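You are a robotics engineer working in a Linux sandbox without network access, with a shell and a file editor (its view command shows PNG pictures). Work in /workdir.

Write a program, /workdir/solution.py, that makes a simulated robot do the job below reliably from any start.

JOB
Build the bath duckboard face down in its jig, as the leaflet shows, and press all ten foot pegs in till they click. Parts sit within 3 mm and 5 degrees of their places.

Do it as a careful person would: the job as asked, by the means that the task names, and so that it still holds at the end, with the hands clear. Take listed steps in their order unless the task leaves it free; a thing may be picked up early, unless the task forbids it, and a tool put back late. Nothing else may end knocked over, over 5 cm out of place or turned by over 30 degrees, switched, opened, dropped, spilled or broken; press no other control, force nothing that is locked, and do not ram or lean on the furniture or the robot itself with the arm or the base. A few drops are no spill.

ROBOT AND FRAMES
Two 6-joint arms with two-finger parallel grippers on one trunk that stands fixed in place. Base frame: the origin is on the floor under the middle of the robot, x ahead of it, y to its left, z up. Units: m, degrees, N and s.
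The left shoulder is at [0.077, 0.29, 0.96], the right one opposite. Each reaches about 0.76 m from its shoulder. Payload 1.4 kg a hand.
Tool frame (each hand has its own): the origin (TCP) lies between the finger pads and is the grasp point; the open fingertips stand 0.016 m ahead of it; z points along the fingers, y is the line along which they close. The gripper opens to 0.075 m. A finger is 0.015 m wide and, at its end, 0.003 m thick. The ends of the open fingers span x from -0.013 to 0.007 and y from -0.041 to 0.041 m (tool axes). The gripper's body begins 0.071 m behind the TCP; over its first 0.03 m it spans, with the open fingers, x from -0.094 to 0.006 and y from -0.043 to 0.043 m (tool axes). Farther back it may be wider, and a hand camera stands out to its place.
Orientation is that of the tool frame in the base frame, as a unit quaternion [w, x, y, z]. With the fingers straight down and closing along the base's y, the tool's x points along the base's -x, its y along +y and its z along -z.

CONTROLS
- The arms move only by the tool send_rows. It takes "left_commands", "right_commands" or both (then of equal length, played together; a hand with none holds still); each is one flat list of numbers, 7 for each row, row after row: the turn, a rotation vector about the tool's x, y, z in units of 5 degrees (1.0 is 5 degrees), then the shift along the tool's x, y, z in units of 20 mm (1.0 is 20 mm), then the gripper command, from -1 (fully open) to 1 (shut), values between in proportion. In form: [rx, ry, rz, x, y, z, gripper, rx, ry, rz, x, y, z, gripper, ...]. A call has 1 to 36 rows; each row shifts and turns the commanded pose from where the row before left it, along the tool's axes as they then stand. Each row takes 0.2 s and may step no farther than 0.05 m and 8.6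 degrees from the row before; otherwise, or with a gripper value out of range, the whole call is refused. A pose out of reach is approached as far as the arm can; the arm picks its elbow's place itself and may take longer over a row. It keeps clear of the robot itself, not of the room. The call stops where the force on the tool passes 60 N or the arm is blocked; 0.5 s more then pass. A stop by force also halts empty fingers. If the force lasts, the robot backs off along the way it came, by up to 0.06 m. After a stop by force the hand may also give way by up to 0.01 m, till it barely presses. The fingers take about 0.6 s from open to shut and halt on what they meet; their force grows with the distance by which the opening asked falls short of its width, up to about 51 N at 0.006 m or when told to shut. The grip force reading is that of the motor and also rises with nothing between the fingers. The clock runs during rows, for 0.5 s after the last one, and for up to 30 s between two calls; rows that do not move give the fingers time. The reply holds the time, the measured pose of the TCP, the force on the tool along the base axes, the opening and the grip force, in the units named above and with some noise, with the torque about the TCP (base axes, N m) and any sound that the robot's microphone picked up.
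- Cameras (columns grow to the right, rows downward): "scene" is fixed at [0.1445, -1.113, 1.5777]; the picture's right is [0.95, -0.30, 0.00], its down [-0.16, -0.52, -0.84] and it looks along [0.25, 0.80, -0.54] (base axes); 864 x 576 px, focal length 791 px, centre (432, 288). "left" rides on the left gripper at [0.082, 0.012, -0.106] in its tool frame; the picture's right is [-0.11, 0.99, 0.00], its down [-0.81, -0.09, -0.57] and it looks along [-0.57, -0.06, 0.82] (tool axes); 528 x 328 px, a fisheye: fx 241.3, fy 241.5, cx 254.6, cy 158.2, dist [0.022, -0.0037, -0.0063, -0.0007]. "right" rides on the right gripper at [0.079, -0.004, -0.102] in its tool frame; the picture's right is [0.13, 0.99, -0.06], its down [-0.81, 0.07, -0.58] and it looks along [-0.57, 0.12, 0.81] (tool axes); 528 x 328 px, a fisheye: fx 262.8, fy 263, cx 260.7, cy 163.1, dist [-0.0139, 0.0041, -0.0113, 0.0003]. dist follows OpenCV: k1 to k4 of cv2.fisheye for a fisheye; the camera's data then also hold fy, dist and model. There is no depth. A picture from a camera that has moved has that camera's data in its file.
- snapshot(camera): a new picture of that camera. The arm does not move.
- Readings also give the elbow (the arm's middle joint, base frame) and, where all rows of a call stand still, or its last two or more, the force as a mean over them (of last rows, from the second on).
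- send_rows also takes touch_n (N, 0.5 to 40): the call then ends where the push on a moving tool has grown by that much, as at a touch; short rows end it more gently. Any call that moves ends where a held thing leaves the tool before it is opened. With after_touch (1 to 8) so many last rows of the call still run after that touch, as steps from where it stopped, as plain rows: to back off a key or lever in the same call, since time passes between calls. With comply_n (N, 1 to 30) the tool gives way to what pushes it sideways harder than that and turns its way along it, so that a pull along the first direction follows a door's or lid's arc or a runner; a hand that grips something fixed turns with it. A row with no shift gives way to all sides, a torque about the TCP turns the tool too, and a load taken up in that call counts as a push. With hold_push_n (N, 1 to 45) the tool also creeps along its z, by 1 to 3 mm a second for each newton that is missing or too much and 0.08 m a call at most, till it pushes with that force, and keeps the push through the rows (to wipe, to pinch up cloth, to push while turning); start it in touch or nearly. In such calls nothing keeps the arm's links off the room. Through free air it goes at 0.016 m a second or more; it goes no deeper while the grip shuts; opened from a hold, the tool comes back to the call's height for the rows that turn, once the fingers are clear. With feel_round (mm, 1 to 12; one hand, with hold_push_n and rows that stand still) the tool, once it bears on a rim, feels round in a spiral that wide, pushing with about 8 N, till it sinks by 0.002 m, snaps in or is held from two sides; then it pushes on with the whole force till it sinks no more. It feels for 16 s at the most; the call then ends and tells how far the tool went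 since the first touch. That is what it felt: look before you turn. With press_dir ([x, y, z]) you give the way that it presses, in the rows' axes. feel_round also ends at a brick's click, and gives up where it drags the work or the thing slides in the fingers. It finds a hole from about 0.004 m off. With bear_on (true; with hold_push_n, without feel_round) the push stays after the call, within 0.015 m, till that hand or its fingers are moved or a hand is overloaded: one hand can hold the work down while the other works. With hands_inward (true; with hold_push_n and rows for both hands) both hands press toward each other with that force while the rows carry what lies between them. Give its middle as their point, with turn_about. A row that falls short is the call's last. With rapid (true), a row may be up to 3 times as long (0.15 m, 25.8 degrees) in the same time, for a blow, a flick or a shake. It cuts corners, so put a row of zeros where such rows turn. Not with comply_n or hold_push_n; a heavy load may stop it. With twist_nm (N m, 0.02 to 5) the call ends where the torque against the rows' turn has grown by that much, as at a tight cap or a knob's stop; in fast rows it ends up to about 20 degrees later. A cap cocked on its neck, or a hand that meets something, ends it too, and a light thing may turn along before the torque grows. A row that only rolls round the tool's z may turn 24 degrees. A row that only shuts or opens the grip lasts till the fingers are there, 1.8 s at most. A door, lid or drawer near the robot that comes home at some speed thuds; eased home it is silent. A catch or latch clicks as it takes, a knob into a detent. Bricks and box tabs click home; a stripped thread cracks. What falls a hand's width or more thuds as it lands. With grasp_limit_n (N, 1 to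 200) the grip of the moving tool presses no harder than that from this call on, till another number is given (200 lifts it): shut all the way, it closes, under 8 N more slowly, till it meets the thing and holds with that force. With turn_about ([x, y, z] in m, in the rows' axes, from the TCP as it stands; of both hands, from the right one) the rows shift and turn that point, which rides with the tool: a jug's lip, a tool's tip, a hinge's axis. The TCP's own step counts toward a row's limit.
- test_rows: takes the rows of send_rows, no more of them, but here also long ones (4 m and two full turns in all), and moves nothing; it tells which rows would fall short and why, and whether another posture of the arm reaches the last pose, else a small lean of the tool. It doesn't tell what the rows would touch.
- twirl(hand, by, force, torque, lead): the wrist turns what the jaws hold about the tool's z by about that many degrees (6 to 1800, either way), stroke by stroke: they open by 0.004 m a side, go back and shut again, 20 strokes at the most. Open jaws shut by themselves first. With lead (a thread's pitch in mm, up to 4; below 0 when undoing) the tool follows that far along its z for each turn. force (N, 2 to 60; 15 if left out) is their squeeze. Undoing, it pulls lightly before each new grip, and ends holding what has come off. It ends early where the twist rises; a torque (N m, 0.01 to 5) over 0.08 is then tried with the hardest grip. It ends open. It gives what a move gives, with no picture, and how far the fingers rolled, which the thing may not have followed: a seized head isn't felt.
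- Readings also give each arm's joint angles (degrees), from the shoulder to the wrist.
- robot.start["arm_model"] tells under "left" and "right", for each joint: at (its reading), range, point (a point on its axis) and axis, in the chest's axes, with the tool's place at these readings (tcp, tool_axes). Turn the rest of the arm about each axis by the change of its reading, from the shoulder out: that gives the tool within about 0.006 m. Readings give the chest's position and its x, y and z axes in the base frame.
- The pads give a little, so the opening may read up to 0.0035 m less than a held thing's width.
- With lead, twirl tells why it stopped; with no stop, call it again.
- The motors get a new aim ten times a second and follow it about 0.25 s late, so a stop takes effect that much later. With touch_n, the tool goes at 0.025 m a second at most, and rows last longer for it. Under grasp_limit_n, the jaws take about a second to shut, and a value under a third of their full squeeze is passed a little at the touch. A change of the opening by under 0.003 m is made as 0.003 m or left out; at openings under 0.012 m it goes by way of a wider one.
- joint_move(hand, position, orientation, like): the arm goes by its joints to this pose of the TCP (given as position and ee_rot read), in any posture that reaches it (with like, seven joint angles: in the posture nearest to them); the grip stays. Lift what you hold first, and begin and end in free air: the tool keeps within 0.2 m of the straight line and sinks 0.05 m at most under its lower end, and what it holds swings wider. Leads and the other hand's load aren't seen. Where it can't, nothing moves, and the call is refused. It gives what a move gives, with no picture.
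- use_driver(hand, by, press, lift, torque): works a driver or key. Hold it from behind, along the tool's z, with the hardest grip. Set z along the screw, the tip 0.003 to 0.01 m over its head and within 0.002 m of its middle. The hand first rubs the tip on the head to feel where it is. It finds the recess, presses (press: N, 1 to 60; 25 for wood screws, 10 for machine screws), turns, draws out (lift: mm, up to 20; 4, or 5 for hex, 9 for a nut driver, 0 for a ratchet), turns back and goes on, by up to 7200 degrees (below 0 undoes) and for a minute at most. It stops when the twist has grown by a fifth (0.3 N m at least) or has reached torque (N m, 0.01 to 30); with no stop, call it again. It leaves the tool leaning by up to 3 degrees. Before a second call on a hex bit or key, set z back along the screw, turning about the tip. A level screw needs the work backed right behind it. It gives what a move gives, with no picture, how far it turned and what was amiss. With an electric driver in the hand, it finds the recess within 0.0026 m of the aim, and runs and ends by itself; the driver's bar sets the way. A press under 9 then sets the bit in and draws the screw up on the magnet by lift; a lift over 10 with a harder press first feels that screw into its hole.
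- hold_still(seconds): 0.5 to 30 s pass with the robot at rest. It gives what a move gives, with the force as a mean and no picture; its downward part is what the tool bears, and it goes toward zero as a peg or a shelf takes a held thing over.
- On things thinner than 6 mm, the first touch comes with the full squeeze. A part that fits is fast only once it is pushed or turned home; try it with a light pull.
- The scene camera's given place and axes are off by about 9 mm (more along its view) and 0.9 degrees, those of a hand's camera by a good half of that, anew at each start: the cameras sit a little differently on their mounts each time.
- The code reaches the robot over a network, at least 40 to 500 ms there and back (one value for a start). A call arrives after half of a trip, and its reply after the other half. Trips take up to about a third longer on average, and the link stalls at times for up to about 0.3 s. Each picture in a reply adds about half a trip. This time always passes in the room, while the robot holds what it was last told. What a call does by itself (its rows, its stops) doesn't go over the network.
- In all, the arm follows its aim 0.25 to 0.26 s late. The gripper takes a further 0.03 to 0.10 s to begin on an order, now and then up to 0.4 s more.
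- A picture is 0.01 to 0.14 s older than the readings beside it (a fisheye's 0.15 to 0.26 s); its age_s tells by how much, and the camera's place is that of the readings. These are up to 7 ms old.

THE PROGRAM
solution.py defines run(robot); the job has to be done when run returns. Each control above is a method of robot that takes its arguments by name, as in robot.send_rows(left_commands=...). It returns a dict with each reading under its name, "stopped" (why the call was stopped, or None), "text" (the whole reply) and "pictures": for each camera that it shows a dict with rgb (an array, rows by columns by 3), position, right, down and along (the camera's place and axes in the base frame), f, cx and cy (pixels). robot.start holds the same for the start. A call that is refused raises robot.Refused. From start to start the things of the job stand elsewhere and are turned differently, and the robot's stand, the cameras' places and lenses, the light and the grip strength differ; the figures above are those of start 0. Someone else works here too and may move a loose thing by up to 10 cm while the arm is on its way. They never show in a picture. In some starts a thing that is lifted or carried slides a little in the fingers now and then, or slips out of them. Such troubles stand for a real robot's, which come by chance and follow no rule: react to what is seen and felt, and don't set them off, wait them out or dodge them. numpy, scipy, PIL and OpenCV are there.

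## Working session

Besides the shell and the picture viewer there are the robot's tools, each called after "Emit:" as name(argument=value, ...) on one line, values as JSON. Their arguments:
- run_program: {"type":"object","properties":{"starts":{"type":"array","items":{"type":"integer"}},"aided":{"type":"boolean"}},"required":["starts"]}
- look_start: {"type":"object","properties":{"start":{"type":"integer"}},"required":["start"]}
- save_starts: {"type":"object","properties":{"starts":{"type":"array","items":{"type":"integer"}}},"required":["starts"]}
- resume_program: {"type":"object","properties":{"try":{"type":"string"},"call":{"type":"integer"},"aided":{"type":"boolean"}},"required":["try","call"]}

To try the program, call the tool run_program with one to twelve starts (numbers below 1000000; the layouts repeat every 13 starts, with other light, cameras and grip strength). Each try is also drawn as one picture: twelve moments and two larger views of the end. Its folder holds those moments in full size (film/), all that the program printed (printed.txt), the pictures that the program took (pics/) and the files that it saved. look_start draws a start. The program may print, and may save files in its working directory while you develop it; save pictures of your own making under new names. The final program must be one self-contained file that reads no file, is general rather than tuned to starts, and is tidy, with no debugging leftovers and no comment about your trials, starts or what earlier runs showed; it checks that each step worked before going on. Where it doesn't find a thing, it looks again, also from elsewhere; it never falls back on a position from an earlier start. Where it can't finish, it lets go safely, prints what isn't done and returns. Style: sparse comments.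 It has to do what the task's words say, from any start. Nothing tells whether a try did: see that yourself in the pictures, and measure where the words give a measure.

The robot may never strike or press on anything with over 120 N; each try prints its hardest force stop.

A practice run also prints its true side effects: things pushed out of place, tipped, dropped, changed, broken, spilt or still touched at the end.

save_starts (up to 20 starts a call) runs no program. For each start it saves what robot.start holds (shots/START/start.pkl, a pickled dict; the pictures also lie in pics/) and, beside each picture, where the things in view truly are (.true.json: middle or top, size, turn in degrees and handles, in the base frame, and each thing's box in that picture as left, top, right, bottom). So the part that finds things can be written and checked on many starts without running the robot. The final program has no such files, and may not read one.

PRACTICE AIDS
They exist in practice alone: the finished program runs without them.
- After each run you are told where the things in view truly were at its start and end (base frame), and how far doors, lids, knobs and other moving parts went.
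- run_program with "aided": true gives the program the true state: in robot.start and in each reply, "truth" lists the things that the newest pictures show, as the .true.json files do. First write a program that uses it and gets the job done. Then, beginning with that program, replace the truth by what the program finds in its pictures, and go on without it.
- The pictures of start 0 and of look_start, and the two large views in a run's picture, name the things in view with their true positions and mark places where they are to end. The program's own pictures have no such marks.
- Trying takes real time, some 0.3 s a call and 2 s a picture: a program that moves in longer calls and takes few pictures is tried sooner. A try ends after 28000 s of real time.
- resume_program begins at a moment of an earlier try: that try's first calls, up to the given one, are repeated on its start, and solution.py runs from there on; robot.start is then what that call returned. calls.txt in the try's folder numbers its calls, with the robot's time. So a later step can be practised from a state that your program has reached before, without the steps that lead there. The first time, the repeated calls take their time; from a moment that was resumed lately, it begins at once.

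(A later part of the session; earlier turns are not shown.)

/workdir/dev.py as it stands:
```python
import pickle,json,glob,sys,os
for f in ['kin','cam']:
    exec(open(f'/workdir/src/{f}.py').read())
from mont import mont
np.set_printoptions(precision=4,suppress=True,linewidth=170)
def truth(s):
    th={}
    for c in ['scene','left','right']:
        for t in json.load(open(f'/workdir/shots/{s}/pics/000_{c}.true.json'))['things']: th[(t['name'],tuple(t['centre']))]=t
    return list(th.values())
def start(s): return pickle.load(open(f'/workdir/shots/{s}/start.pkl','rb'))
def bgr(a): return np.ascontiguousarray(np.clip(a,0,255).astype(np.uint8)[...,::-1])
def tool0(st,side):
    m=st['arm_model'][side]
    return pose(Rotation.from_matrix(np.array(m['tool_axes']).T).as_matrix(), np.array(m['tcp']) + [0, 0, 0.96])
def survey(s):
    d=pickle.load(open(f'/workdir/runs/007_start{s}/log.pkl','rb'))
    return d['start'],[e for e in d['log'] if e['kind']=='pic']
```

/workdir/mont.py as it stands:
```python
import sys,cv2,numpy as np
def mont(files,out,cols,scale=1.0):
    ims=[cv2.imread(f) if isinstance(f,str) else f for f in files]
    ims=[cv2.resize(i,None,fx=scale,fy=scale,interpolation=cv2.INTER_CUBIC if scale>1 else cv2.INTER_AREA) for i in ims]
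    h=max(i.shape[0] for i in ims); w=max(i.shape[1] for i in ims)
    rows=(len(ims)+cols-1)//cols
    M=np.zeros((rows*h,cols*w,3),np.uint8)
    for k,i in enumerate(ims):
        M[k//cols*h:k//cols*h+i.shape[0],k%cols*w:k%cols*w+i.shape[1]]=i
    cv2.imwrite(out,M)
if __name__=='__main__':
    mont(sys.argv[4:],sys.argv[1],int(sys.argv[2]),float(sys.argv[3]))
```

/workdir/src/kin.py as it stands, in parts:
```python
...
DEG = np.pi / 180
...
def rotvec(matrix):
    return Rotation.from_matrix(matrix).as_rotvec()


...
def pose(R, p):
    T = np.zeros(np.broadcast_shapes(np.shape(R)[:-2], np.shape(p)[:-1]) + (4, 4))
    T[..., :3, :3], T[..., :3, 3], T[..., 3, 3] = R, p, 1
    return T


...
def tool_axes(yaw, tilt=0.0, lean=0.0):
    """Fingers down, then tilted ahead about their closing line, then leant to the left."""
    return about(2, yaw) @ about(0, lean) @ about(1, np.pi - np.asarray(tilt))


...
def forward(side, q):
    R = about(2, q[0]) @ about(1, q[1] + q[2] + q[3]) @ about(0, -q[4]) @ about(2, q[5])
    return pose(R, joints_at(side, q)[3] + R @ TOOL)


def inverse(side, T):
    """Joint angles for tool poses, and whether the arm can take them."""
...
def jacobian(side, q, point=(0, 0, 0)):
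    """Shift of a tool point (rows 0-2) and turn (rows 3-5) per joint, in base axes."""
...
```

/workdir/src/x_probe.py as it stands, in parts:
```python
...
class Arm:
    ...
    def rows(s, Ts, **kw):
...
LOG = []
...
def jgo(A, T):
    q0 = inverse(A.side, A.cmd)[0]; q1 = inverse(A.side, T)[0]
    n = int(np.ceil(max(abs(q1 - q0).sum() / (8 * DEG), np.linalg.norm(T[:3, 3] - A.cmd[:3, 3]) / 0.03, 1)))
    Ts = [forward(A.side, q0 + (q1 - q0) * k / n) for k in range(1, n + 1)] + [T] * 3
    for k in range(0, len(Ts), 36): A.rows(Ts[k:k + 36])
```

View /workdir/v/a.png

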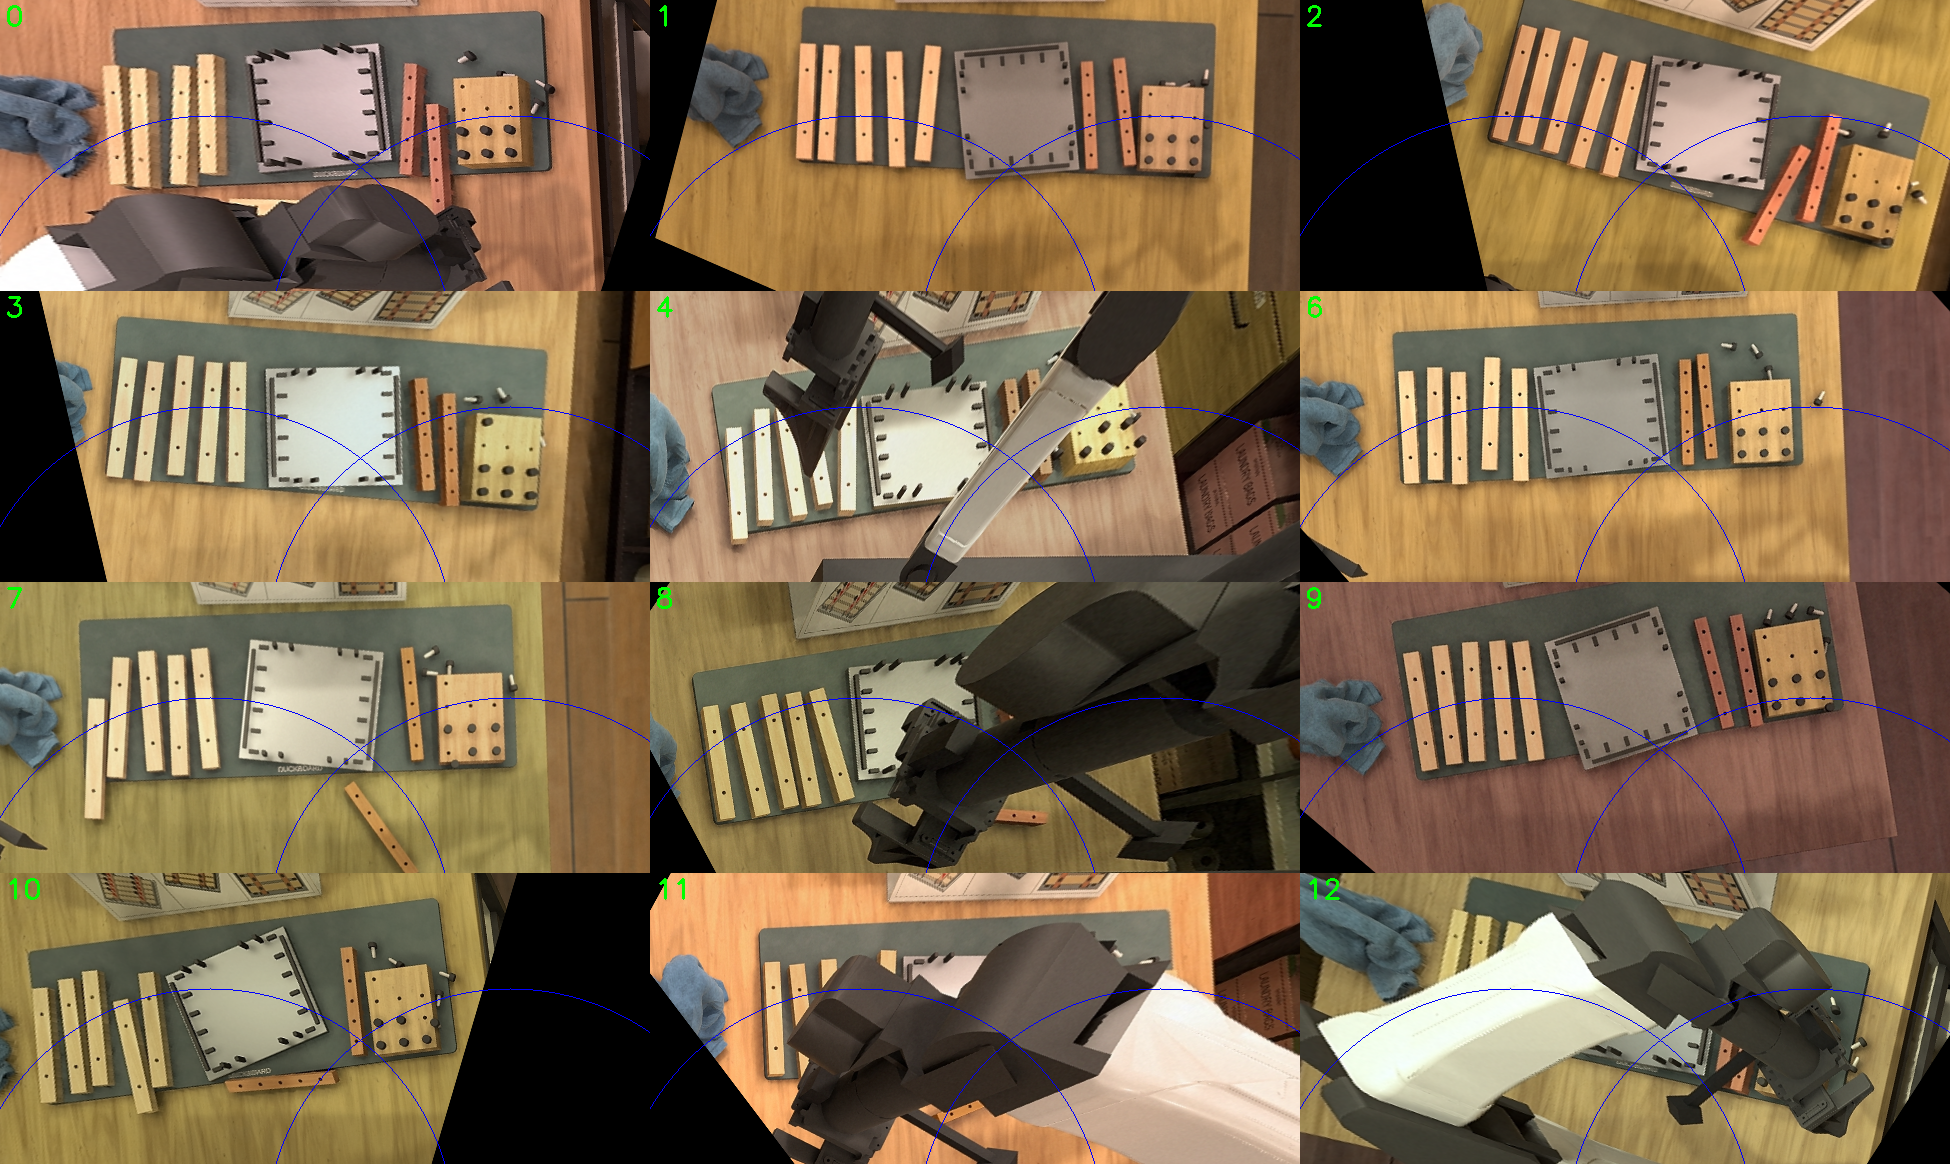

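View /workdir/v/b.png

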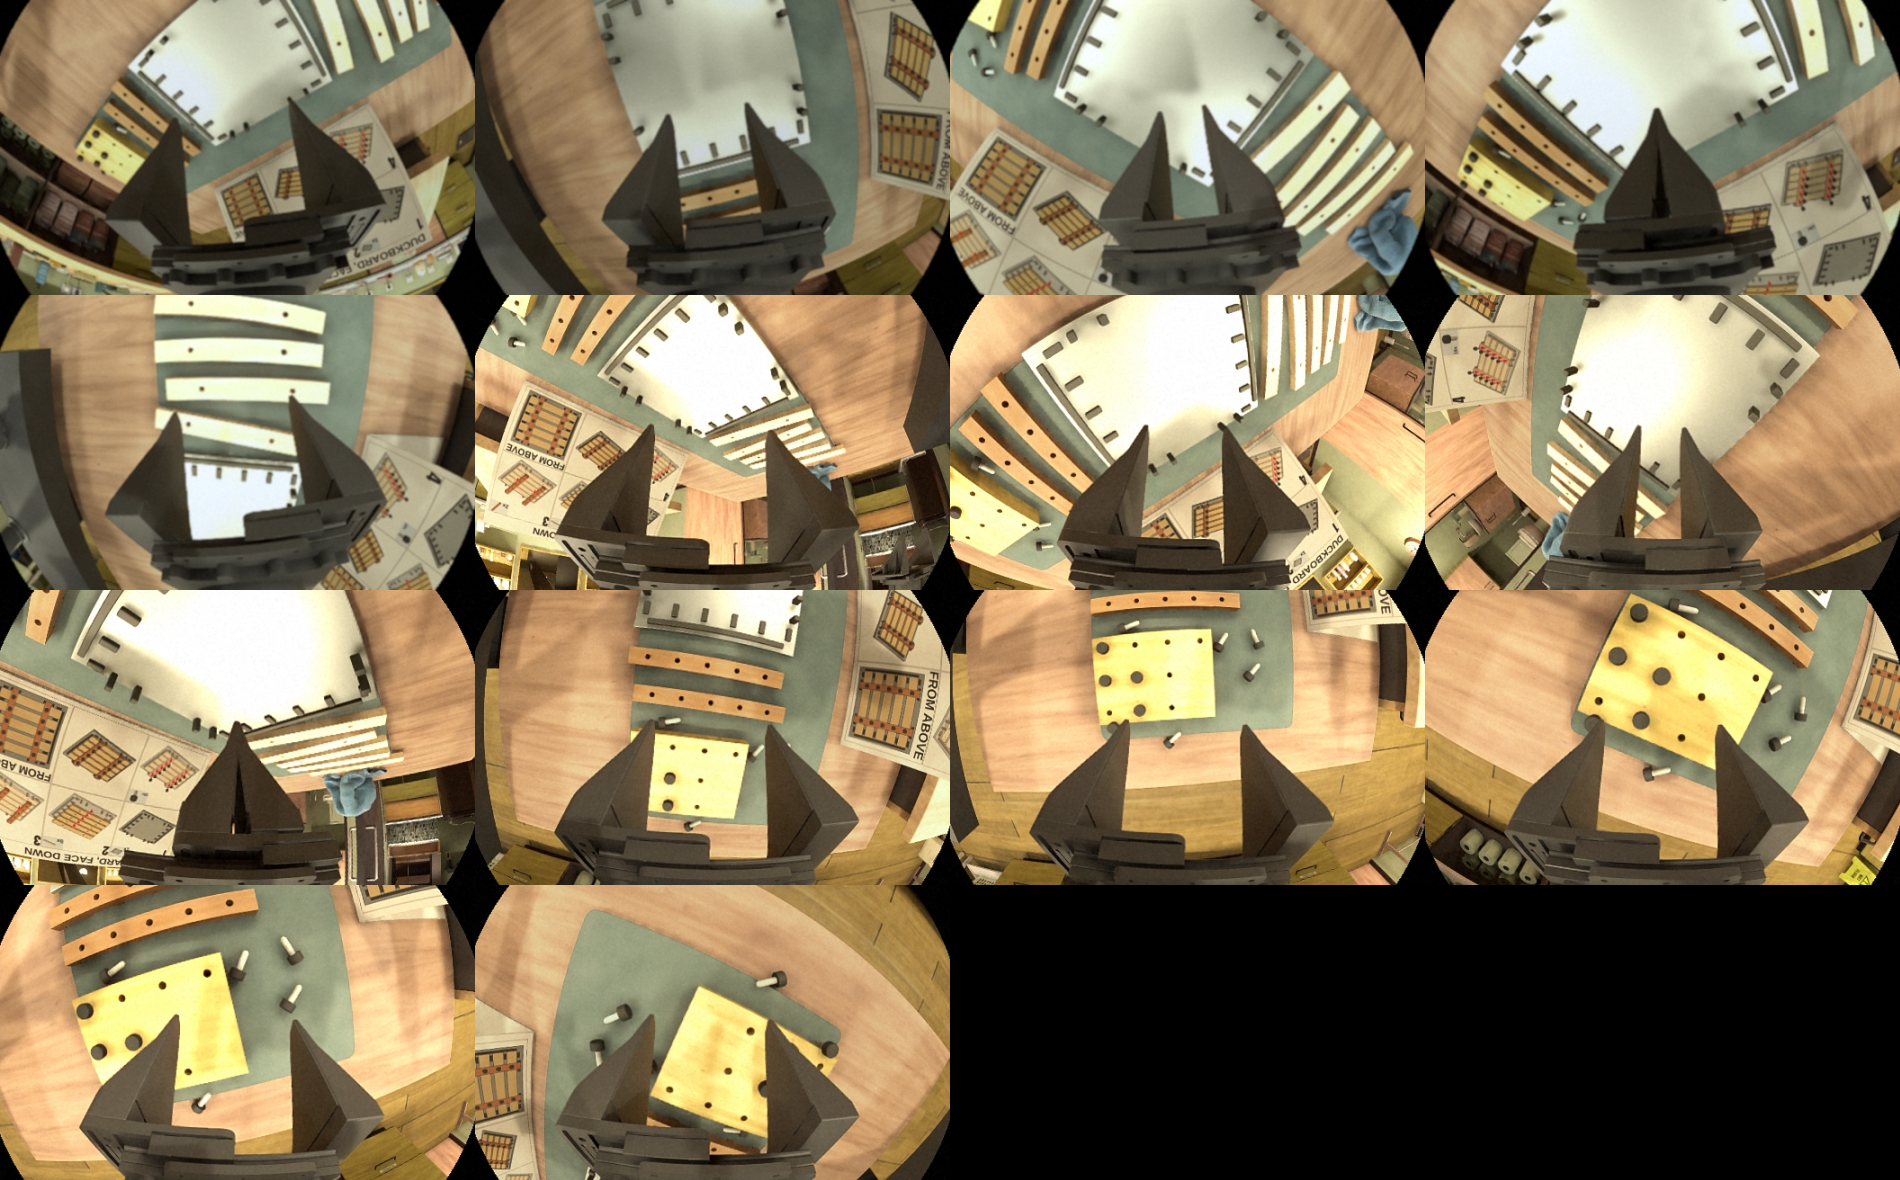

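```bash
cd /workdir && cat t5.py t7.py; python - <<'E'
import pickle
d=pickle.load(open('runs/007_start4/log.pkl','rb'))
e=[e for e in d['log'] if e['kind']=='move'][3]
print(e['r']['text'])
print({k:v for k,v in e['r'].items() if k not in('text','truth')})
from dev import *
for s in (0,4,9):
  for t in truth(s):
    if 'peg' in t['name']: print(s,t['centre'],t['size'],t['yaw'],t['tilt'],t['foot_top_z'])
E
```

```text
from dev import *
obs=pickle.load(open('obs5.pkl','rb'))
obs=[o for o in obs if abs(o[1]['r']['left_force'][2])<8]
data=[]
for T,e,given,s,Tj in obs:
    T=T.copy();T[:3,3]*=s
    data.append((inverse('left',e['meas'],False),inverse('left',e['cmd'],False),Tj@inv(T),inv(e['meas'])@given,given))
st=start(5); m=st['arm_model']['left']
X=inv(pose(Rotation.from_matrix(np.array(m['tool_axes']).T).as_matrix(), np.array(m['tcp']) + [0, 0, 0.96]))@View(st['pictures']['left']).T
data=[(inverse('left',g@inv(X),False),qc,C) for q,qc,C,_,g in data]
def res(x,sig):
    r=[]
    for q,qc,C in data:
        J=jacobian('left',q,(-0.04,0,-0.1))
        T=nudge(x[:6])@forward('left',q+x[6:12]+x[18:24]*J[2]+x[24:30]*np.tanh((qc-q)/(0.3*DEG)))@nudge(x[12:18])
        E=inv(T)@C@inv(X)
        r+=list(rotvec(E[:3,:3])/0.002)+list(E[:3,3]/0.0003)
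    return np.r_[r,x/sig]
for name,sig in [('tool+base',[.02]*3+[.01]*3+[1e-7]*6+[.1]*3+[.02]*3+[1e-7]*12),
  ('joints+tool',[1e-5,1e-5,.01,.005,.005,.002]+[.05]*6+[.1]*3+[.02]*3+[1e-7]*12),
  ('joints+tool+sag',[1e-5,1e-5,.01,.005,.005,.002]+[.05]*6+[.1]*3+[.02]*3+[.1]*6+[1e-7]*6),
  ('joints+tool+sag+play',[1e-5,1e-5,.01,.005,.005,.002]+[.05]*6+[.1]*3+[.02]*3+[.1]*6+[.01]*6),
  ('all',[.02]*3+[.01]*3+[.05]*6+[.1]*3+[.02]*3+[.1]*6+[.01]*6)]:
    o=optimize.least_squares(res,np.zeros(30),args=(np.array(sig),),x_scale=np.array(sig),max_nfev=8)
    r=o.fun[:-30].reshape(-1,6)*([0.002/DEG]*3+[0.3]*3)
    print(name,r.std(0)); x=o.x; print('  base',x[:3]/DEG,x[3:6]*1e3,'\n  dq',x[6:12]/DEG,'\n  tool',x[12:15]/DEG,x[15:18]*1e3,'\n  sag',x[18:24]/DEG,'play',x[24:]/DEG)
from dev import *
d=pickle.load(open('runs/009_start5/log.pkl','rb'))
def qread(r,side):
    a=np.array(r[side+'_joint angles'])[[0,1,3,4,5,6]]; a[4]-=90
    q=a*DEG*([-1,1,1,1,1,-1] if side=='left' else [1,1,1,1,-1,1])
    T=forward(side,q);J=jacobian(side,q); w=r[side+'_ee_rot']
    e=np.r_[(r[side+'_position']-T[:3,3])/1e-4,rotvec(Rotation.from_quat(w[1:]+w[:1]).as_matrix()@T[:3,:3].T)/8e-4,np.zeros(6)]
    A=np.r_[J[:3]/1e-4,J[3:]/8e-4,np.eye(6)/6e-4]
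    x,res=np.linalg.lstsq(A,e,rcond=None)[:2]
    return q+x,res[0]
L=d['log'][:66]
Q=np.array([qread(e['r'],'left')[0] for e in L]);C=np.array([inverse('left',e['cmd'])[0] for e in L])
print(np.mean([qread(e['r'],'left')[1] for e in L]))
im=np.full((600,1500,3),255,np.uint8)
for k in range(6):
    o=np.array([k%3*500+20,k//3*300+190]); sc=100 if k in(0,4,5) else 50
    for y in np.arange(-1,3.1,0.5) if sc==50 else np.arange(-1,1.6,.5): cv2.line(im,(int(o[0]),int(o[1]-y*sc)),(int(o[0]+460),int(o[1]-y*sc)),(220,220,220))
    for A,c in ((C,(255,0,0)),(Q,(0,0,255))):
        cv2.polylines(im,[np.int32(np.c_[np.arange(len(L))*7,-(A[:,k]-C[0,k])/DEG*sc]+o)],False,c)
cv2.imwrite('v/a.png',im)
clock: 17.7
left_position: [0.4722, 0.1279, 0.8917]
left_ee_rot: [-0.086, 0.685, 0.708, 0.149]
left_force: [-7.1, 4.6, -1.0]
left_mean force: [-8.47, 6.7, -1.48]
left_moment: [-0.08, -0.01, 0.04]
left_grip_width: 0.049
left_gripper_force: 0.0
left_joint angles: [33.8, 55.9, 0.0, 47.9, 83.0, 108.6, -53.1]
left_elbow: [0.2581, 0.1669, 1.1078]
right_position: [0.1833, -0.5124, 1.019]
right_ee_rot: [0.029, 0.495, 0.868, -0.021]
right_force: [2.4, -2.4, 2.0]
right_mean force: [2.46, -2.56, 2.23]
right_moment: [0.04, 0.09, 0.06]
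right_grip_width: 0.075
right_gripper_force: 0.2
right_joint angles: [-59.5, 0.6, 0.0, 94.5, 80.8, 90.5, -0.3]
right_elbow: [0.072, -0.32, 1.2241]
left joints allow a turn about the tool's z of: [60.0, -20.0]
chest position: [0.0, 0.0, 0.9601]
chest axes: [[1.0, 0.0, 0.0], [0.0, 1.0, 0.0], [0.0, 0.0, 1.0]]
{'stopped': None, 'clock': 17.7, 'left_position': [0.4722, 0.1279, 0.8917], 'left_ee_rot': [-0.086, 0.685, 0.708, 0.149], 'left_force': [-7.1, 4.6, -1.0], 'left_mean force': [-8.47, 6.7, -1.48], 'left_moment': [-0.08, -0.01, 0.04], 'left_grip_width': 0.049, 'left_gripper_force': 0.0, 'left_joint angles': [33.8, 55.9, 0.0, 47.9, 83.0, 108.6, -53.1], 'left_elbow': [0.2581, 0.1669, 1.1078], 'right_position': [0.1833, -0.5124, 1.019], 'right_ee_rot': [0.029, 0.495, 0.868, -0.021], 'right_force': [2.4, -2.4, 2.0], 'right_mean force': [2.46, -2.56, 2.23], 'right_moment': [0.04, 0.09, 0.06], 'right_grip_width': 0.075, 'right_gripper_force': 0.2, 'right_joint angles': [-59.5, 0.6, 0.0, 94.5, 80.8, 90.5, -0.3], 'right_elbow': [0.072, -0.32, 1.2241], "left joints allow a turn about the tool's z of": [60.0, -20.0], 'chest position': [0.0, 0.0, 0.9601], 'chest axes': [[1.0, 0.0, 0.0], [0.0, 1.0, 0.0], [0.0, 0.0, 1.0]], 'pictures': {}}
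0 [0.464, -0.247, 0.772] [0.017, 0.017, 0.031] -90.0 0 [0.756, 0.787]
0 [0.466, -0.292, 0.772] [0.017, 0.017, 0.031] 45.0 0 [0.756, 0.787]
0 [0.467, -0.338, 0.772] [0.017, 0.017, 0.031] -88.0 0 [0.756, 0.787]
0 [0.509, -0.245, 0.772] [0.017, 0.017, 0.031] 10.0 0 [0.756, 0.787]
0 [0.51, -0.291, 0.772] [0.017, 0.017, 0.031] -132.0 0 [0.756, 0.787]
0 [0.512, -0.336, 0.772] [0.017, 0.017, 0.031] 178.0 0 [0.756, 0.787]
0 [0.664, -0.231, 0.76] [0.017, 0.017, 0.031] 121.0 90 [0.752, 0.769]
0 [0.629, -0.313, 0.76] [0.017, 0.017, 0.031] -98.0 90 [0.752, 0.769]
4 [0.44, -0.121, 0.767] [0.016, 0.016, 0.03] 165.0 0 [0.752, 0.782]
4 [0.446, -0.164, 0.767] [0.016, 0.016, 0.03] -111.0 0 [0.752, 0.782]
4 [0.459, -0.227, 0.767] [0.016, 0.016, 0.03] 173.0 4 [0.751, 0.782]
4 [0.469, -0.085, 0.756] [0.016, 0.016, 0.03] 31.0 90 [0.748, 0.764]
4 [0.489, -0.158, 0.767] [0.016, 0.016, 0.03] 158.0 0 [0.752, 0.782]
4 [0.495, -0.201, 0.767] [0.016, 0.016, 0.03] 79.0 0 [0.752, 0.782]
4 [0.652, -0.082, 0.756] [0.016, 0.016, 0.03] 136.0 90 [0.748, 0.764]
4 [0.544, -0.244, 0.751] [0.016, 0.016, 0.03] -58.0 97 [0.738, 0.763]
9 [0.516, -0.199, 0.758] [0.017, 0.017, 0.032] 69.0 0 [0.743, 0.774]
9 [0.522, -0.245, 0.758] [0.017, 0.017, 0.032] -104.0 0 [0.743, 0.774]
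9 [0.511, -0.301, 0.758] [0.017, 0.017, 0.032] -12.0 0 [0.743, 0.774]
9 [0.56, -0.193, 0.758] [0.017, 0.017, 0.032] 80.0 0 [0.743, 0.774]
9 [0.567, -0.238, 0.758] [0.017, 0.017, 0.032] -58.0 0 [0.743, 0.774]
9 [0.574, -0.284, 0.758] [0.017, 0.017, 0.032] -96.0 0 [0.743, 0.774]
9 [0.706, -0.238, 0.747] [0.017, 0.017, 0.032] -31.0 90 [0.739, 0.755]
9 [0.635, -0.302, 0.747] [0.017, 0.017, 0.032] 169.0 90 [0.739, 0.755]
```

```bash
cd /workdir && cat > t9.py <<'E'
from dev import *
def qread(r,side):
    a=np.array(r[side+'_joint angles'])[[0,1,3,4,5,6]]; a[4]-=90
    return a*DEG*([-1,1,1,1,1,-1] if side=='left' else [1,1,1,1,-1,1])
for s,side in ((0,'right'),(3,'right'),(7,'right')):
    d=pickle.load(open(f'runs/007_start{s}/log.pkl','rb'))
    prev=qread(d['start'],side)
    for e in d['log']:
        if e['kind']!='move' or e['side']!=side: continue
        q=qread(e['r'],side); c=inverse(side,e['cmd'])[0]
        print(s,'move',((q-prev)/DEG).round(0),'lag',((c-q)/DEG).round(2),'lever',jacobian(side,q,(-.04,0,-.1))[2,1:5].round(2)); prev=q
E
python t9.py
```

```text
0 move [-21.  -4.  -7.   7.   0.  39.] lag [-0.2 -0.7 -0.7  0.6  0.4  0.5] lever [-0.26 -0.26 -0.01 -0.  ]
0 move [ 89.  54. -63.  -7.   9.   3.] lag [ 0.04  0.46  0.19 -0.29  0.58  0.3 ] lever [-0.5  -0.29 -0.05  0.01]
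0 move [ -3.   8.   4. -12.   4.  56.] lag [-0.19 -0.28  0.74 -0.6   0.57  0.17] lever [-0.53 -0.3  -0.05  0.02]
0 move [  19.   -0.    3.   -2.  -28. -124.] lag [ 0.39 -0.94  0.46 -0.32 -0.77 -0.29] lever [-0.53 -0.3  -0.05 -0.02]
0 move [-10.   1.   0. -12.  17.  61.] lag [-0.19  0.25  0.75 -0.5   0.39  0.3 ] lever [-0.56 -0.32 -0.07  0.  ]
0 move [-33. -15.  13.  36.  17.  85.] lag [ 0.01 -0.88 -0.53  0.49  0.47  0.48] lever [-0.44 -0.24  0.01  0.03]
0 move [-16.   2.  -8.   1.   0.  15.] lag [ 0.09  0.06  0.69 -0.37  0.41  0.42] lever [-0.46 -0.26 -0.01  0.03]
0 move [ -0.   9.   5.  -4.  -1. -31.] lag [-0.19  0.49  0.71 -0.73 -0.66 -0.28] lever [-0.46 -0.23  0.02  0.02]
0 move [  8.   3.  -6. -10.   0.  40.] lag [ 0.19  0.36  0.57 -0.88  0.35  0.4 ] lever [-0.5  -0.26 -0.01  0.03]
0 move [  15.    2.   -3.    2.  -38. -205.] lag [ 0.48  0.19  0.67 -0.35 -0.7  -0.22] lever [-0.5  -0.26 -0.01 -0.03]
0 move [0. 0. 0. 0. 0. 0.] lag [ 0.48  0.19  0.67 -0.35 -0.7  -0.22] lever [-0.5  -0.26 -0.01 -0.03]
0 move [  0. -15.  -1.   0.  -0.  -0.] lag [ 0.38 -2.1   1.27 -0.65 -0.2  -0.02] lever [-0.49 -0.29 -0.05 -0.02]
0 move [-64. -47.  52.   8.  18.  96.] lag [-0.29 -0.88  0.55  0.58  0.47  0.23] lever [-0.28 -0.26 -0.01 -0.  ]
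0 move [-4. -2.  3.  1.  1.  6.] lag [-0.4 -0.9  0.5  0.4  0.4 -0.2] lever [-0.26 -0.26 -0.01 -0.  ]
3 move [-21.  -5.  -8.   9.  -0.  38.] lag [-0.3 -0.8 -0.6  0.5 -0.   0.3] lever [-0.26 -0.26 -0.01 -0.  ]
3 move [ 95.  39. -37. -18.   1.  -4.] lag [ 0.08  0.87 -0.82 -0.29  0.18 -0.34] lever [-0.46 -0.29 -0.04  0.  ]
3 move [-11.  21. -21.   5.  16.  68.] lag [-0.27  0.94 -0.43 -0.21  0.45  0.61] lever [-0.51 -0.28 -0.03  0.02]
3 move [  22.   -3.    7.   -5.  -30. -128.] lag [ 0.25 -1.16  0.03 -0.27 -0.66 -0.42] lever [-0.51 -0.29 -0.03 -0.02]
3 move [-10.   0.   3. -14.  14.  60.] lag [-0.29  0.35  0.19 -0.28  0.53  0.4 ] lever [-0.53 -0.31 -0.06  0.  ]
3 move [-35. -10.   6.  33.  18.  84.] lag [-0.29 -1.46  0.57  0.27  0.66  0.36] lever [-0.44 -0.24  0.01  0.03]
3 move [-16.  -2.   2.   3.  -0.  -6.] lag [-0.2  -1.45  0.29  0.22  0.3  -0.21] lever [-0.43 -0.24  0.02  0.03]
3 move [  4.  11.  -1.  -2.  -6. -36.] lag [ 0.17  0.77 -0.14 -0.2  -0.66 -0.47] lever [-0.43 -0.21  0.04  0.02]
3 move [  4.   0.  -1. -12.   6.  44.] lag [ 0.2   0.3   0.27 -0.68  0.36  0.49] lever [-0.47 -0.24  0.01  0.03]
3 move [  18.    3.   -5.    3.  -38. -160.] lag [ 0.22  0.83 -0.59  0.52 -0.68 -0.26] lever [-0.47 -0.24  0.01 -0.03]
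3 move [  0. -16.  -0.   0.  -0.  -0.] lag [ 0.12 -0.76 -0.29  0.22 -0.58  0.04] lever [-0.46 -0.28 -0.03 -0.02]
3 move [-71. -45.  45.   7.  18.  78.] lag [-0.4 -0.6  0.4  0.5  0.7  0.2] lever [-0.26 -0.26 -0.01 -0.  ]
3 move [0. 0. 0. 0. 0. 0.] lag [-0.4 -0.6  0.4  0.5  0.7  0.1] lever [-0.26 -0.26 -0.01 -0.  ]
7 move [-29.  -5.   7.  -5.   1.  30.] lag [-0.2 -0.6  0.5 -0.6  0.5  0.6] lever [-0.26 -0.26 -0.01 -0.  ]
7 move [100.  39. -33. -26.   1.   1.] lag [ 0.32  0.6  -0.02 -0.78 -0.35 -0.19] lever [-0.47 -0.31 -0.06  0.  ]
7 move [ -4.  22. -27.   9.   3.  66.] lag [-0.26  0.7  -0.05  0.18  0.41  0.19] lever [-0.53 -0.3  -0.05  0.01]
7 move [  10.    2.   -2.    1.   -6. -132.] lag [ 0.37 -0.68  1.22 -0.89 -0.78 -0.29] lever [-0.53 -0.3  -0.05 -0.01]
7 move [ -4.   0.  10. -20.   3.  66.] lag [-0.3  -0.88  0.81 -0.53  0.35  0.49] lever [-0.55 -0.32 -0.07 -0.  ]
7 move [-24. -15.  12.  41.  18.  64.] lag [-0.44 -1.07  0.59  0.38  0.73  0.48] lever [-0.43 -0.23  0.02  0.02]
7 move [-23.  -4.   4.  -8.   2.  29.] lag [-0.22 -0.89 -0.32 -0.21  0.78  0.65] lever [-0.44 -0.25  0.    0.03]
7 move [  2.  16. -10.   4.  -2. -38.] lag [ 0.27  0.71  0.37 -0.04 -0.49 -0.42] lever [-0.45 -0.22  0.03  0.02]
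7 move [  5.   0.   3. -16.   2.  47.] lag [ 0.1  -0.95 -0.25 -0.41  0.56  0.24] lever [-0.49 -0.25 -0.01  0.03]
7 move [  17.    0.   -3.    3.  -39. -193.] lag [ 0.23 -0.27  0.51 -0.19 -0.47 -0.35] lever [-0.48 -0.25 -0.   -0.03]
7 move [  0. -16.   0.   0.  -0.   0.] lag [ 0.23 -1.06  0.31 -0.19 -0.37 -0.35] lever [-0.47 -0.29 -0.04 -0.02]
7 move [-74. -43.  44.  11.  18.  90.] lag [-0.32 -0.82  0.49  0.48  0.76  0.49] lever [-0.27 -0.26 -0.01 -0.  ]
7 move [-2. -1.  1.  0.  1.  3.] lag [-0.2 -0.7  0.6  0.4  0.7  0.5] lever [-0.26 -0.26 -0.01 -0.  ]
```

```bash
cd /workdir && cat > src/x6.py <<'E'
def qread(r,side):
    a=np.array(r[side+'_joint angles'])[[0,1,3,4,5,6]]; a[4]-=90
    q=a*DEG*([-1,1,1,1,1,-1] if side=='left' else [1,1,1,1,-1,1])
    T=forward(side,q);J=jacobian(side,q); w=r[side+'_ee_rot']
    e=np.r_[(r[side+'_position']-T[:3,3])/1e-4,rotvec(Rotation.from_quat(w[1:]+w[:1]).as_matrix()@T[:3,:3].T)/8e-4,np.zeros(6)]
    A=np.r_[J[:3]/1e-4,J[3:]/8e-4,np.eye(6)/6e-4]
    return q+np.linalg.lstsq(A,e,rcond=None)[0]
def probe(robot):
    side='left'; A=Arm(robot,side); rng=np.random.default_rng(0)
    T=pose(tool_axes(0,20*DEG),[0.56,0.25,0.86]); q0=inverse(side,T)[0]
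    jgo(A,T)
    band=np.array([.3,1.0,.7,.5,.55,.4])*DEG
    for k in range(50):
        q=qread(A.r,side); a=np.sign(q0-q)*band*rng.uniform(0.8,3.2,6)
        A.rows([forward(side,x) for x in (q,q+a,q)]); LOG[-1].update(tag='pulse',a=a,q0=q,q1=qread(A.r,side))
    for k in range(16):
        goal=q0+rng.normal(0,.7,6)*DEG
        n=16
        A.rows([forward(side,goal+band*[1,1,-1,1,1,1]*2.2*(-1)**i*(1-0.6*i/n)) for i in range(n)]+[forward(side,goal)]); LOG[-1].update(tag='dither',goal=goal,q1=qread(A.r,side))
    for k in range(16):
        goal=q0+rng.normal(0,.7,6)*DEG
        A.rows([forward(side,goal+band*x) for x in (-1.5,-3,-3,-1,0,.5,.85,1,1,1)]); LOG[-1].update(tag='approach',goal=goal,q1=qread(A.r,side))
    T2=pose(tool_axes(0,20*DEG),[0.54,0.25,0.88]); w=Rotation.from_matrix(T2[:3,:3]).as_quat()
    t=time.time(); A.r=robot.joint_move(hand=side,position=T2[:3,3].tolist(),orientation=[w[3],w[0],w[1],w[2]]); print(A.r['text'][:400],time.time()-t,LOG[-1]['r']['clock'])
    print((inverse(side,T2)[0]-qread(A.r,side))/DEG)
    A.cmd=T2
    for k in range(4):
        goal=q0
        A.rows([forward(side,goal+band*x) for x in (0,-1.5,-3,-3,-1,0,.5,.85,1,1,1)]); LOG[-1].update(tag='after',goal=goal,q1=qread(A.r,side))
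E
cat src/kin.py src/x_probe.py src/x6.py > solution.py
```

```text
(no output)
```

Emit:
run_program(starts=[3,7])

```text
start 3: the program crashed; ended at 170 s after 81 calls; force stops 0; side effects: none; picture: runs/010_start3/film.png
truly, at the start (base frame, m): duckboard jig middle [0.531, 0.046, 0.76], turned -89.0 degrees; cypress slat middle [0.541, 0.241, 0.752], turned 178.0 degrees; cypress slat middle [0.541, 0.295, 0.752], turned 175.0 degrees; cypress slat middle [0.554, 0.354, 0.752], turned 175.0 degrees; cypress slat middle [0.543, 0.417, 0.752], turned -7.0 degrees; cypress slat middle [0.551, 0.47, 0.752], turned 172.0 degrees; notched batten middle [0.514, -0.129, 0.754], turned 93.0 degrees; notched batten middle [0.483, -0.18, 0.754], turned -89.0 degrees; foot peg middle [0.398, -0.23, 0.764], turned 77.0 degrees; foot peg middle [0.394, -0.277, 0.764], turned -137.0 degrees; foot peg middle [0.391, -0.323, 0.764], turned -61.0 degrees; foot peg middle [0.444, -0.234, 0.764], turned -13.0 degrees; foot peg middle [0.44, -0.28, 0.764], turned -65.0 degrees; foot peg middle [0.436, -0.327, 0.764], turned -20.0 degrees; foot peg middle [0.585, -0.232, 0.753], turned 87.0 degrees; foot peg middle [0.505, -0.367, 0.753], turned -154.0 degrees
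truly, at the end (base frame, m): duckboard jig middle [0.531, 0.046, 0.76], turned -89.0 degrees; cypress slat middle [0.541, 0.241, 0.752], turned 178.0 degrees; cypress slat middle [0.541, 0.295, 0.752], turned 175.0 degrees; cypress slat middle [0.554, 0.354, 0.752], turned 175.0 degrees; cypress slat middle [0.543, 0.417, 0.752], turned -7.0 degrees; cypress slat middle [0.551, 0.47, 0.752], turned 172.0 degrees; notched batten middle [0.514, -0.129, 0.754], turned 93.0 degrees; notched batten middle [0.483, -0.18, 0.754], turned -89.0 degrees; foot peg middle [0.398, -0.23, 0.764], turned 77.0 degrees; foot peg middle [0.394, -0.277, 0.764], turned -137.0 degrees; foot peg middle [0.391, -0.323, 0.764], turned -61.0 degrees; foot peg middle [0.444, -0.234, 0.764], turned -13.0 degrees; foot peg middle [0.44, -0.28, 0.764], turned -65.0 degrees; foot peg middle [0.436, -0.327, 0.764], turned -20.0 degrees; foot peg middle [0.585, -0.232, 0.753], turned 87.0 degrees; foot peg middle [0.505, -0.367, 0.753], turned -154.0 degrees
Traceback (most recent call last):
  File "solution.py", line 138, in run
    try: probe(robot)
         ~~~~~^^^^^^^
  File "solution.py", line 176, in probe
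    A.rows([forward(side,goal+band*x) for x in (-1.5,-3,-3,-1,0,.5,.85,1,1,1)]); LOG[-1].update(tag='approach',goal=goal,q1=qread(A.r,side))
    ~~~~~~^^^^^^^^^^^^^^^^^^^^^^^^^^^^^^^^^^^^^^^^^^^^^^^^^^^^^^^^^^^^^^^^^^^^^
  File "solution.py", line 124, in rows
    s.r = s.robot.send_rows(**{s.side + '_commands': [float(x) for x in rows]}, **kw)
          ~~~~~~~~~~~~~~~~~^^^^^^^^^^^^^^^^^^^^^^^^^^^^^^^^^^^^^^^^^^^^^^^^^^^^^^^^^^
Refused: row 1 steps farther than a row can; nothing moved

start 7: the program crashed; ended at 163 s after 81 calls; force stops 0; side effects: none; picture: runs/010_start7/film.png
truly, at the start (base frame, m): duckboard jig middle [0.534, 0.099, 0.764], turned -95.0 degrees; cypress slat middle [0.525, 0.31, 0.755], turned 6.0 degrees; cypress slat middle [0.511, 0.364, 0.755], turned -178.0 degrees; cypress slat middle [0.519, 0.418, 0.755], turned -175.0 degrees; cypress slat middle [0.506, 0.483, 0.755], turned -3.0 degrees; cypress slat middle [0.424, 0.529, 0.755], turned -2.0 degrees; notched batten middle [0.286, -0.043, 0.749], turned -54.0 degrees; notched batten middle [0.535, -0.103, 0.757], turned 96.0 degrees; foot peg middle [0.414, -0.186, 0.767], turned -77.0 degrees; foot peg middle [0.438, -0.221, 0.768], turned -88.0 degrees; foot peg middle [0.44, -0.267, 0.768], turned 126.0 degrees; foot peg middle [0.481, -0.172, 0.768], turned 11.0 degrees; foot peg middle [0.483, -0.219, 0.768], turned 98.0 degrees; foot peg middle [0.485, -0.265, 0.768], turned -120.0 degrees; foot peg middle [0.64, -0.14, 0.757], turned 122.0 degrees; foot peg middle [0.608, -0.177, 0.757], turned 176.0 degrees
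truly, at the end (base frame, m): duckboard jig middle [0.534, 0.099, 0.764], turned -95.0 degrees; cypress slat middle [0.525, 0.31, 0.755], turned 6.0 degrees; cypress slat middle [0.511, 0.364, 0.755], turned -178.0 degrees; cypress slat middle [0.519, 0.418, 0.755], turned -175.0 degrees; cypress slat middle [0.506, 0.483, 0.755], turned -3.0 degrees; cypress slat middle [0.424, 0.529, 0.755], turned -2.0 degrees; notched batten middle [0.286, -0.043, 0.749], turned -54.0 degrees; notched batten middle [0.535, -0.103, 0.757], turned 96.0 degrees; foot peg middle [0.414, -0.186, 0.767], turned -77.0 degrees; foot peg middle [0.438, -0.221, 0.768], turned -88.0 degrees; foot peg middle [0.44, -0.267, 0.768], turned 126.0 degrees; foot peg middle [0.481, -0.172, 0.768], turned 11.0 degrees; foot peg middle [0.483, -0.219, 0.768], turned 98.0 degrees; foot peg middle [0.485, -0.265, 0.768], turned -120.0 degrees; foot peg middle [0.64, -0.14, 0.757], turned 122.0 degrees; foot peg middle [0.608, -0.177, 0.757], turned 176.0 degrees
Traceback (most recent call last):
  File "solution.py", line 138, in run
    try: probe(robot)
         ~~~~~^^^^^^^
  File "solution.py", line 176, in probe
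    A.rows([forward(side,goal+band*x) for x in (-1.5,-3,-3,-1,0,.5,.85,1,1,1)]); LOG[-1].update(tag='approach',goal=goal,q1=qread(A.r,side))
    ~~~~~~^^^^^^^^^^^^^^^^^^^^^^^^^^^^^^^^^^^^^^^^^^^^^^^^^^^^^^^^^^^^^^^^^^^^^
  File "solution.py", line 124, in rows
    s.r = s.robot.send_rows(**{s.side + '_commands': [float(x) for x in rows]}, **kw)
          ~~~~~~~~~~~~~~~~~^^^^^^^^^^^^^^^^^^^^^^^^^^^^^^^^^^^^^^^^^^^^^^^^^^^^^^^^^^
Refused: row 1 steps farther than a row can; nothing moved
```

```bash
cd /workdir && cat > t9.py <<'E'
from dev import *
im=np.full((500,1500,3),255,np.uint8)
for r,s in enumerate((3,7)):
    L=pickle.load(open(f'runs/010_start{s}/log.pkl','rb'))['log']
    for tag in ('dither','approach'):
        E=np.array([e['q1']-e['goal'] for e in L if e.get('tag')==tag])/DEG
        P=np.array([(forward('left',e['q1'])-forward('left',e['goal']))[:3,3] for e in L if e.get('tag')==tag])*1e3
        print(s,tag,E.mean(0).round(2),E.std(0).round(2),P.mean(0).round(1),P.std(0).round(2))
    for k in range(6):
        o=np.array([k*250+10,r*250+220])
        for y in np.arange(0,2.1,.5): cv2.line(im,(int(o[0]),int(o[1]-y*100)),(int(o[0]+230),int(o[1]-y*100)),(220,220,220))
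        for x in np.arange(0,3.1,.5): cv2.line(im,(int(o[0]+x*75),int(o[1])),(int(o[0]+x*75),int(o[1]-200)),(220,220,220))
        for e in L:
            if e.get('tag')=='pulse':
                a=e['a'][k]/DEG; d=(e['q1']-e['q0'])[k]/DEG*np.sign(a)
                cv2.circle(im,(int(o[0]+abs(a)*75),int(o[1]-d*100)),2,(255,0,0) if a>0 else (0,0,255),-1)
cv2.imwrite('v/a.png',im)
E
python t9.py
```

```text
3 dither [-0.04  0.14  0.43 -0.25  0.01 -0.17] [0.05 0.14 0.23 0.14 0.08 0.08] [-1.3 -0.3 -3.2] [0.63 0.52 0.85]
3 approach [ 0.03  0.01  1.06 -0.27  0.01 -0.01] [0.05 0.15 0.18 0.18 0.11 0.07] [-4.1  0.6 -5.2] [1.22 0.51 1.45]
7 dither [ 0.06  0.26  0.14 -0.05 -0.15 -0.03] [0.11 0.2  0.25 0.24 0.11 0.07] [-0.9  0.2 -2.9] [0.56 0.83 1.74]
7 approach [ 0.08  0.15  0.72  0.05  0.01 -0.01] [0.05 0.19 0.4  0.19 0.11 0.11] [-4.   1.1 -4.9] [1.46 0.36 1.41]
```

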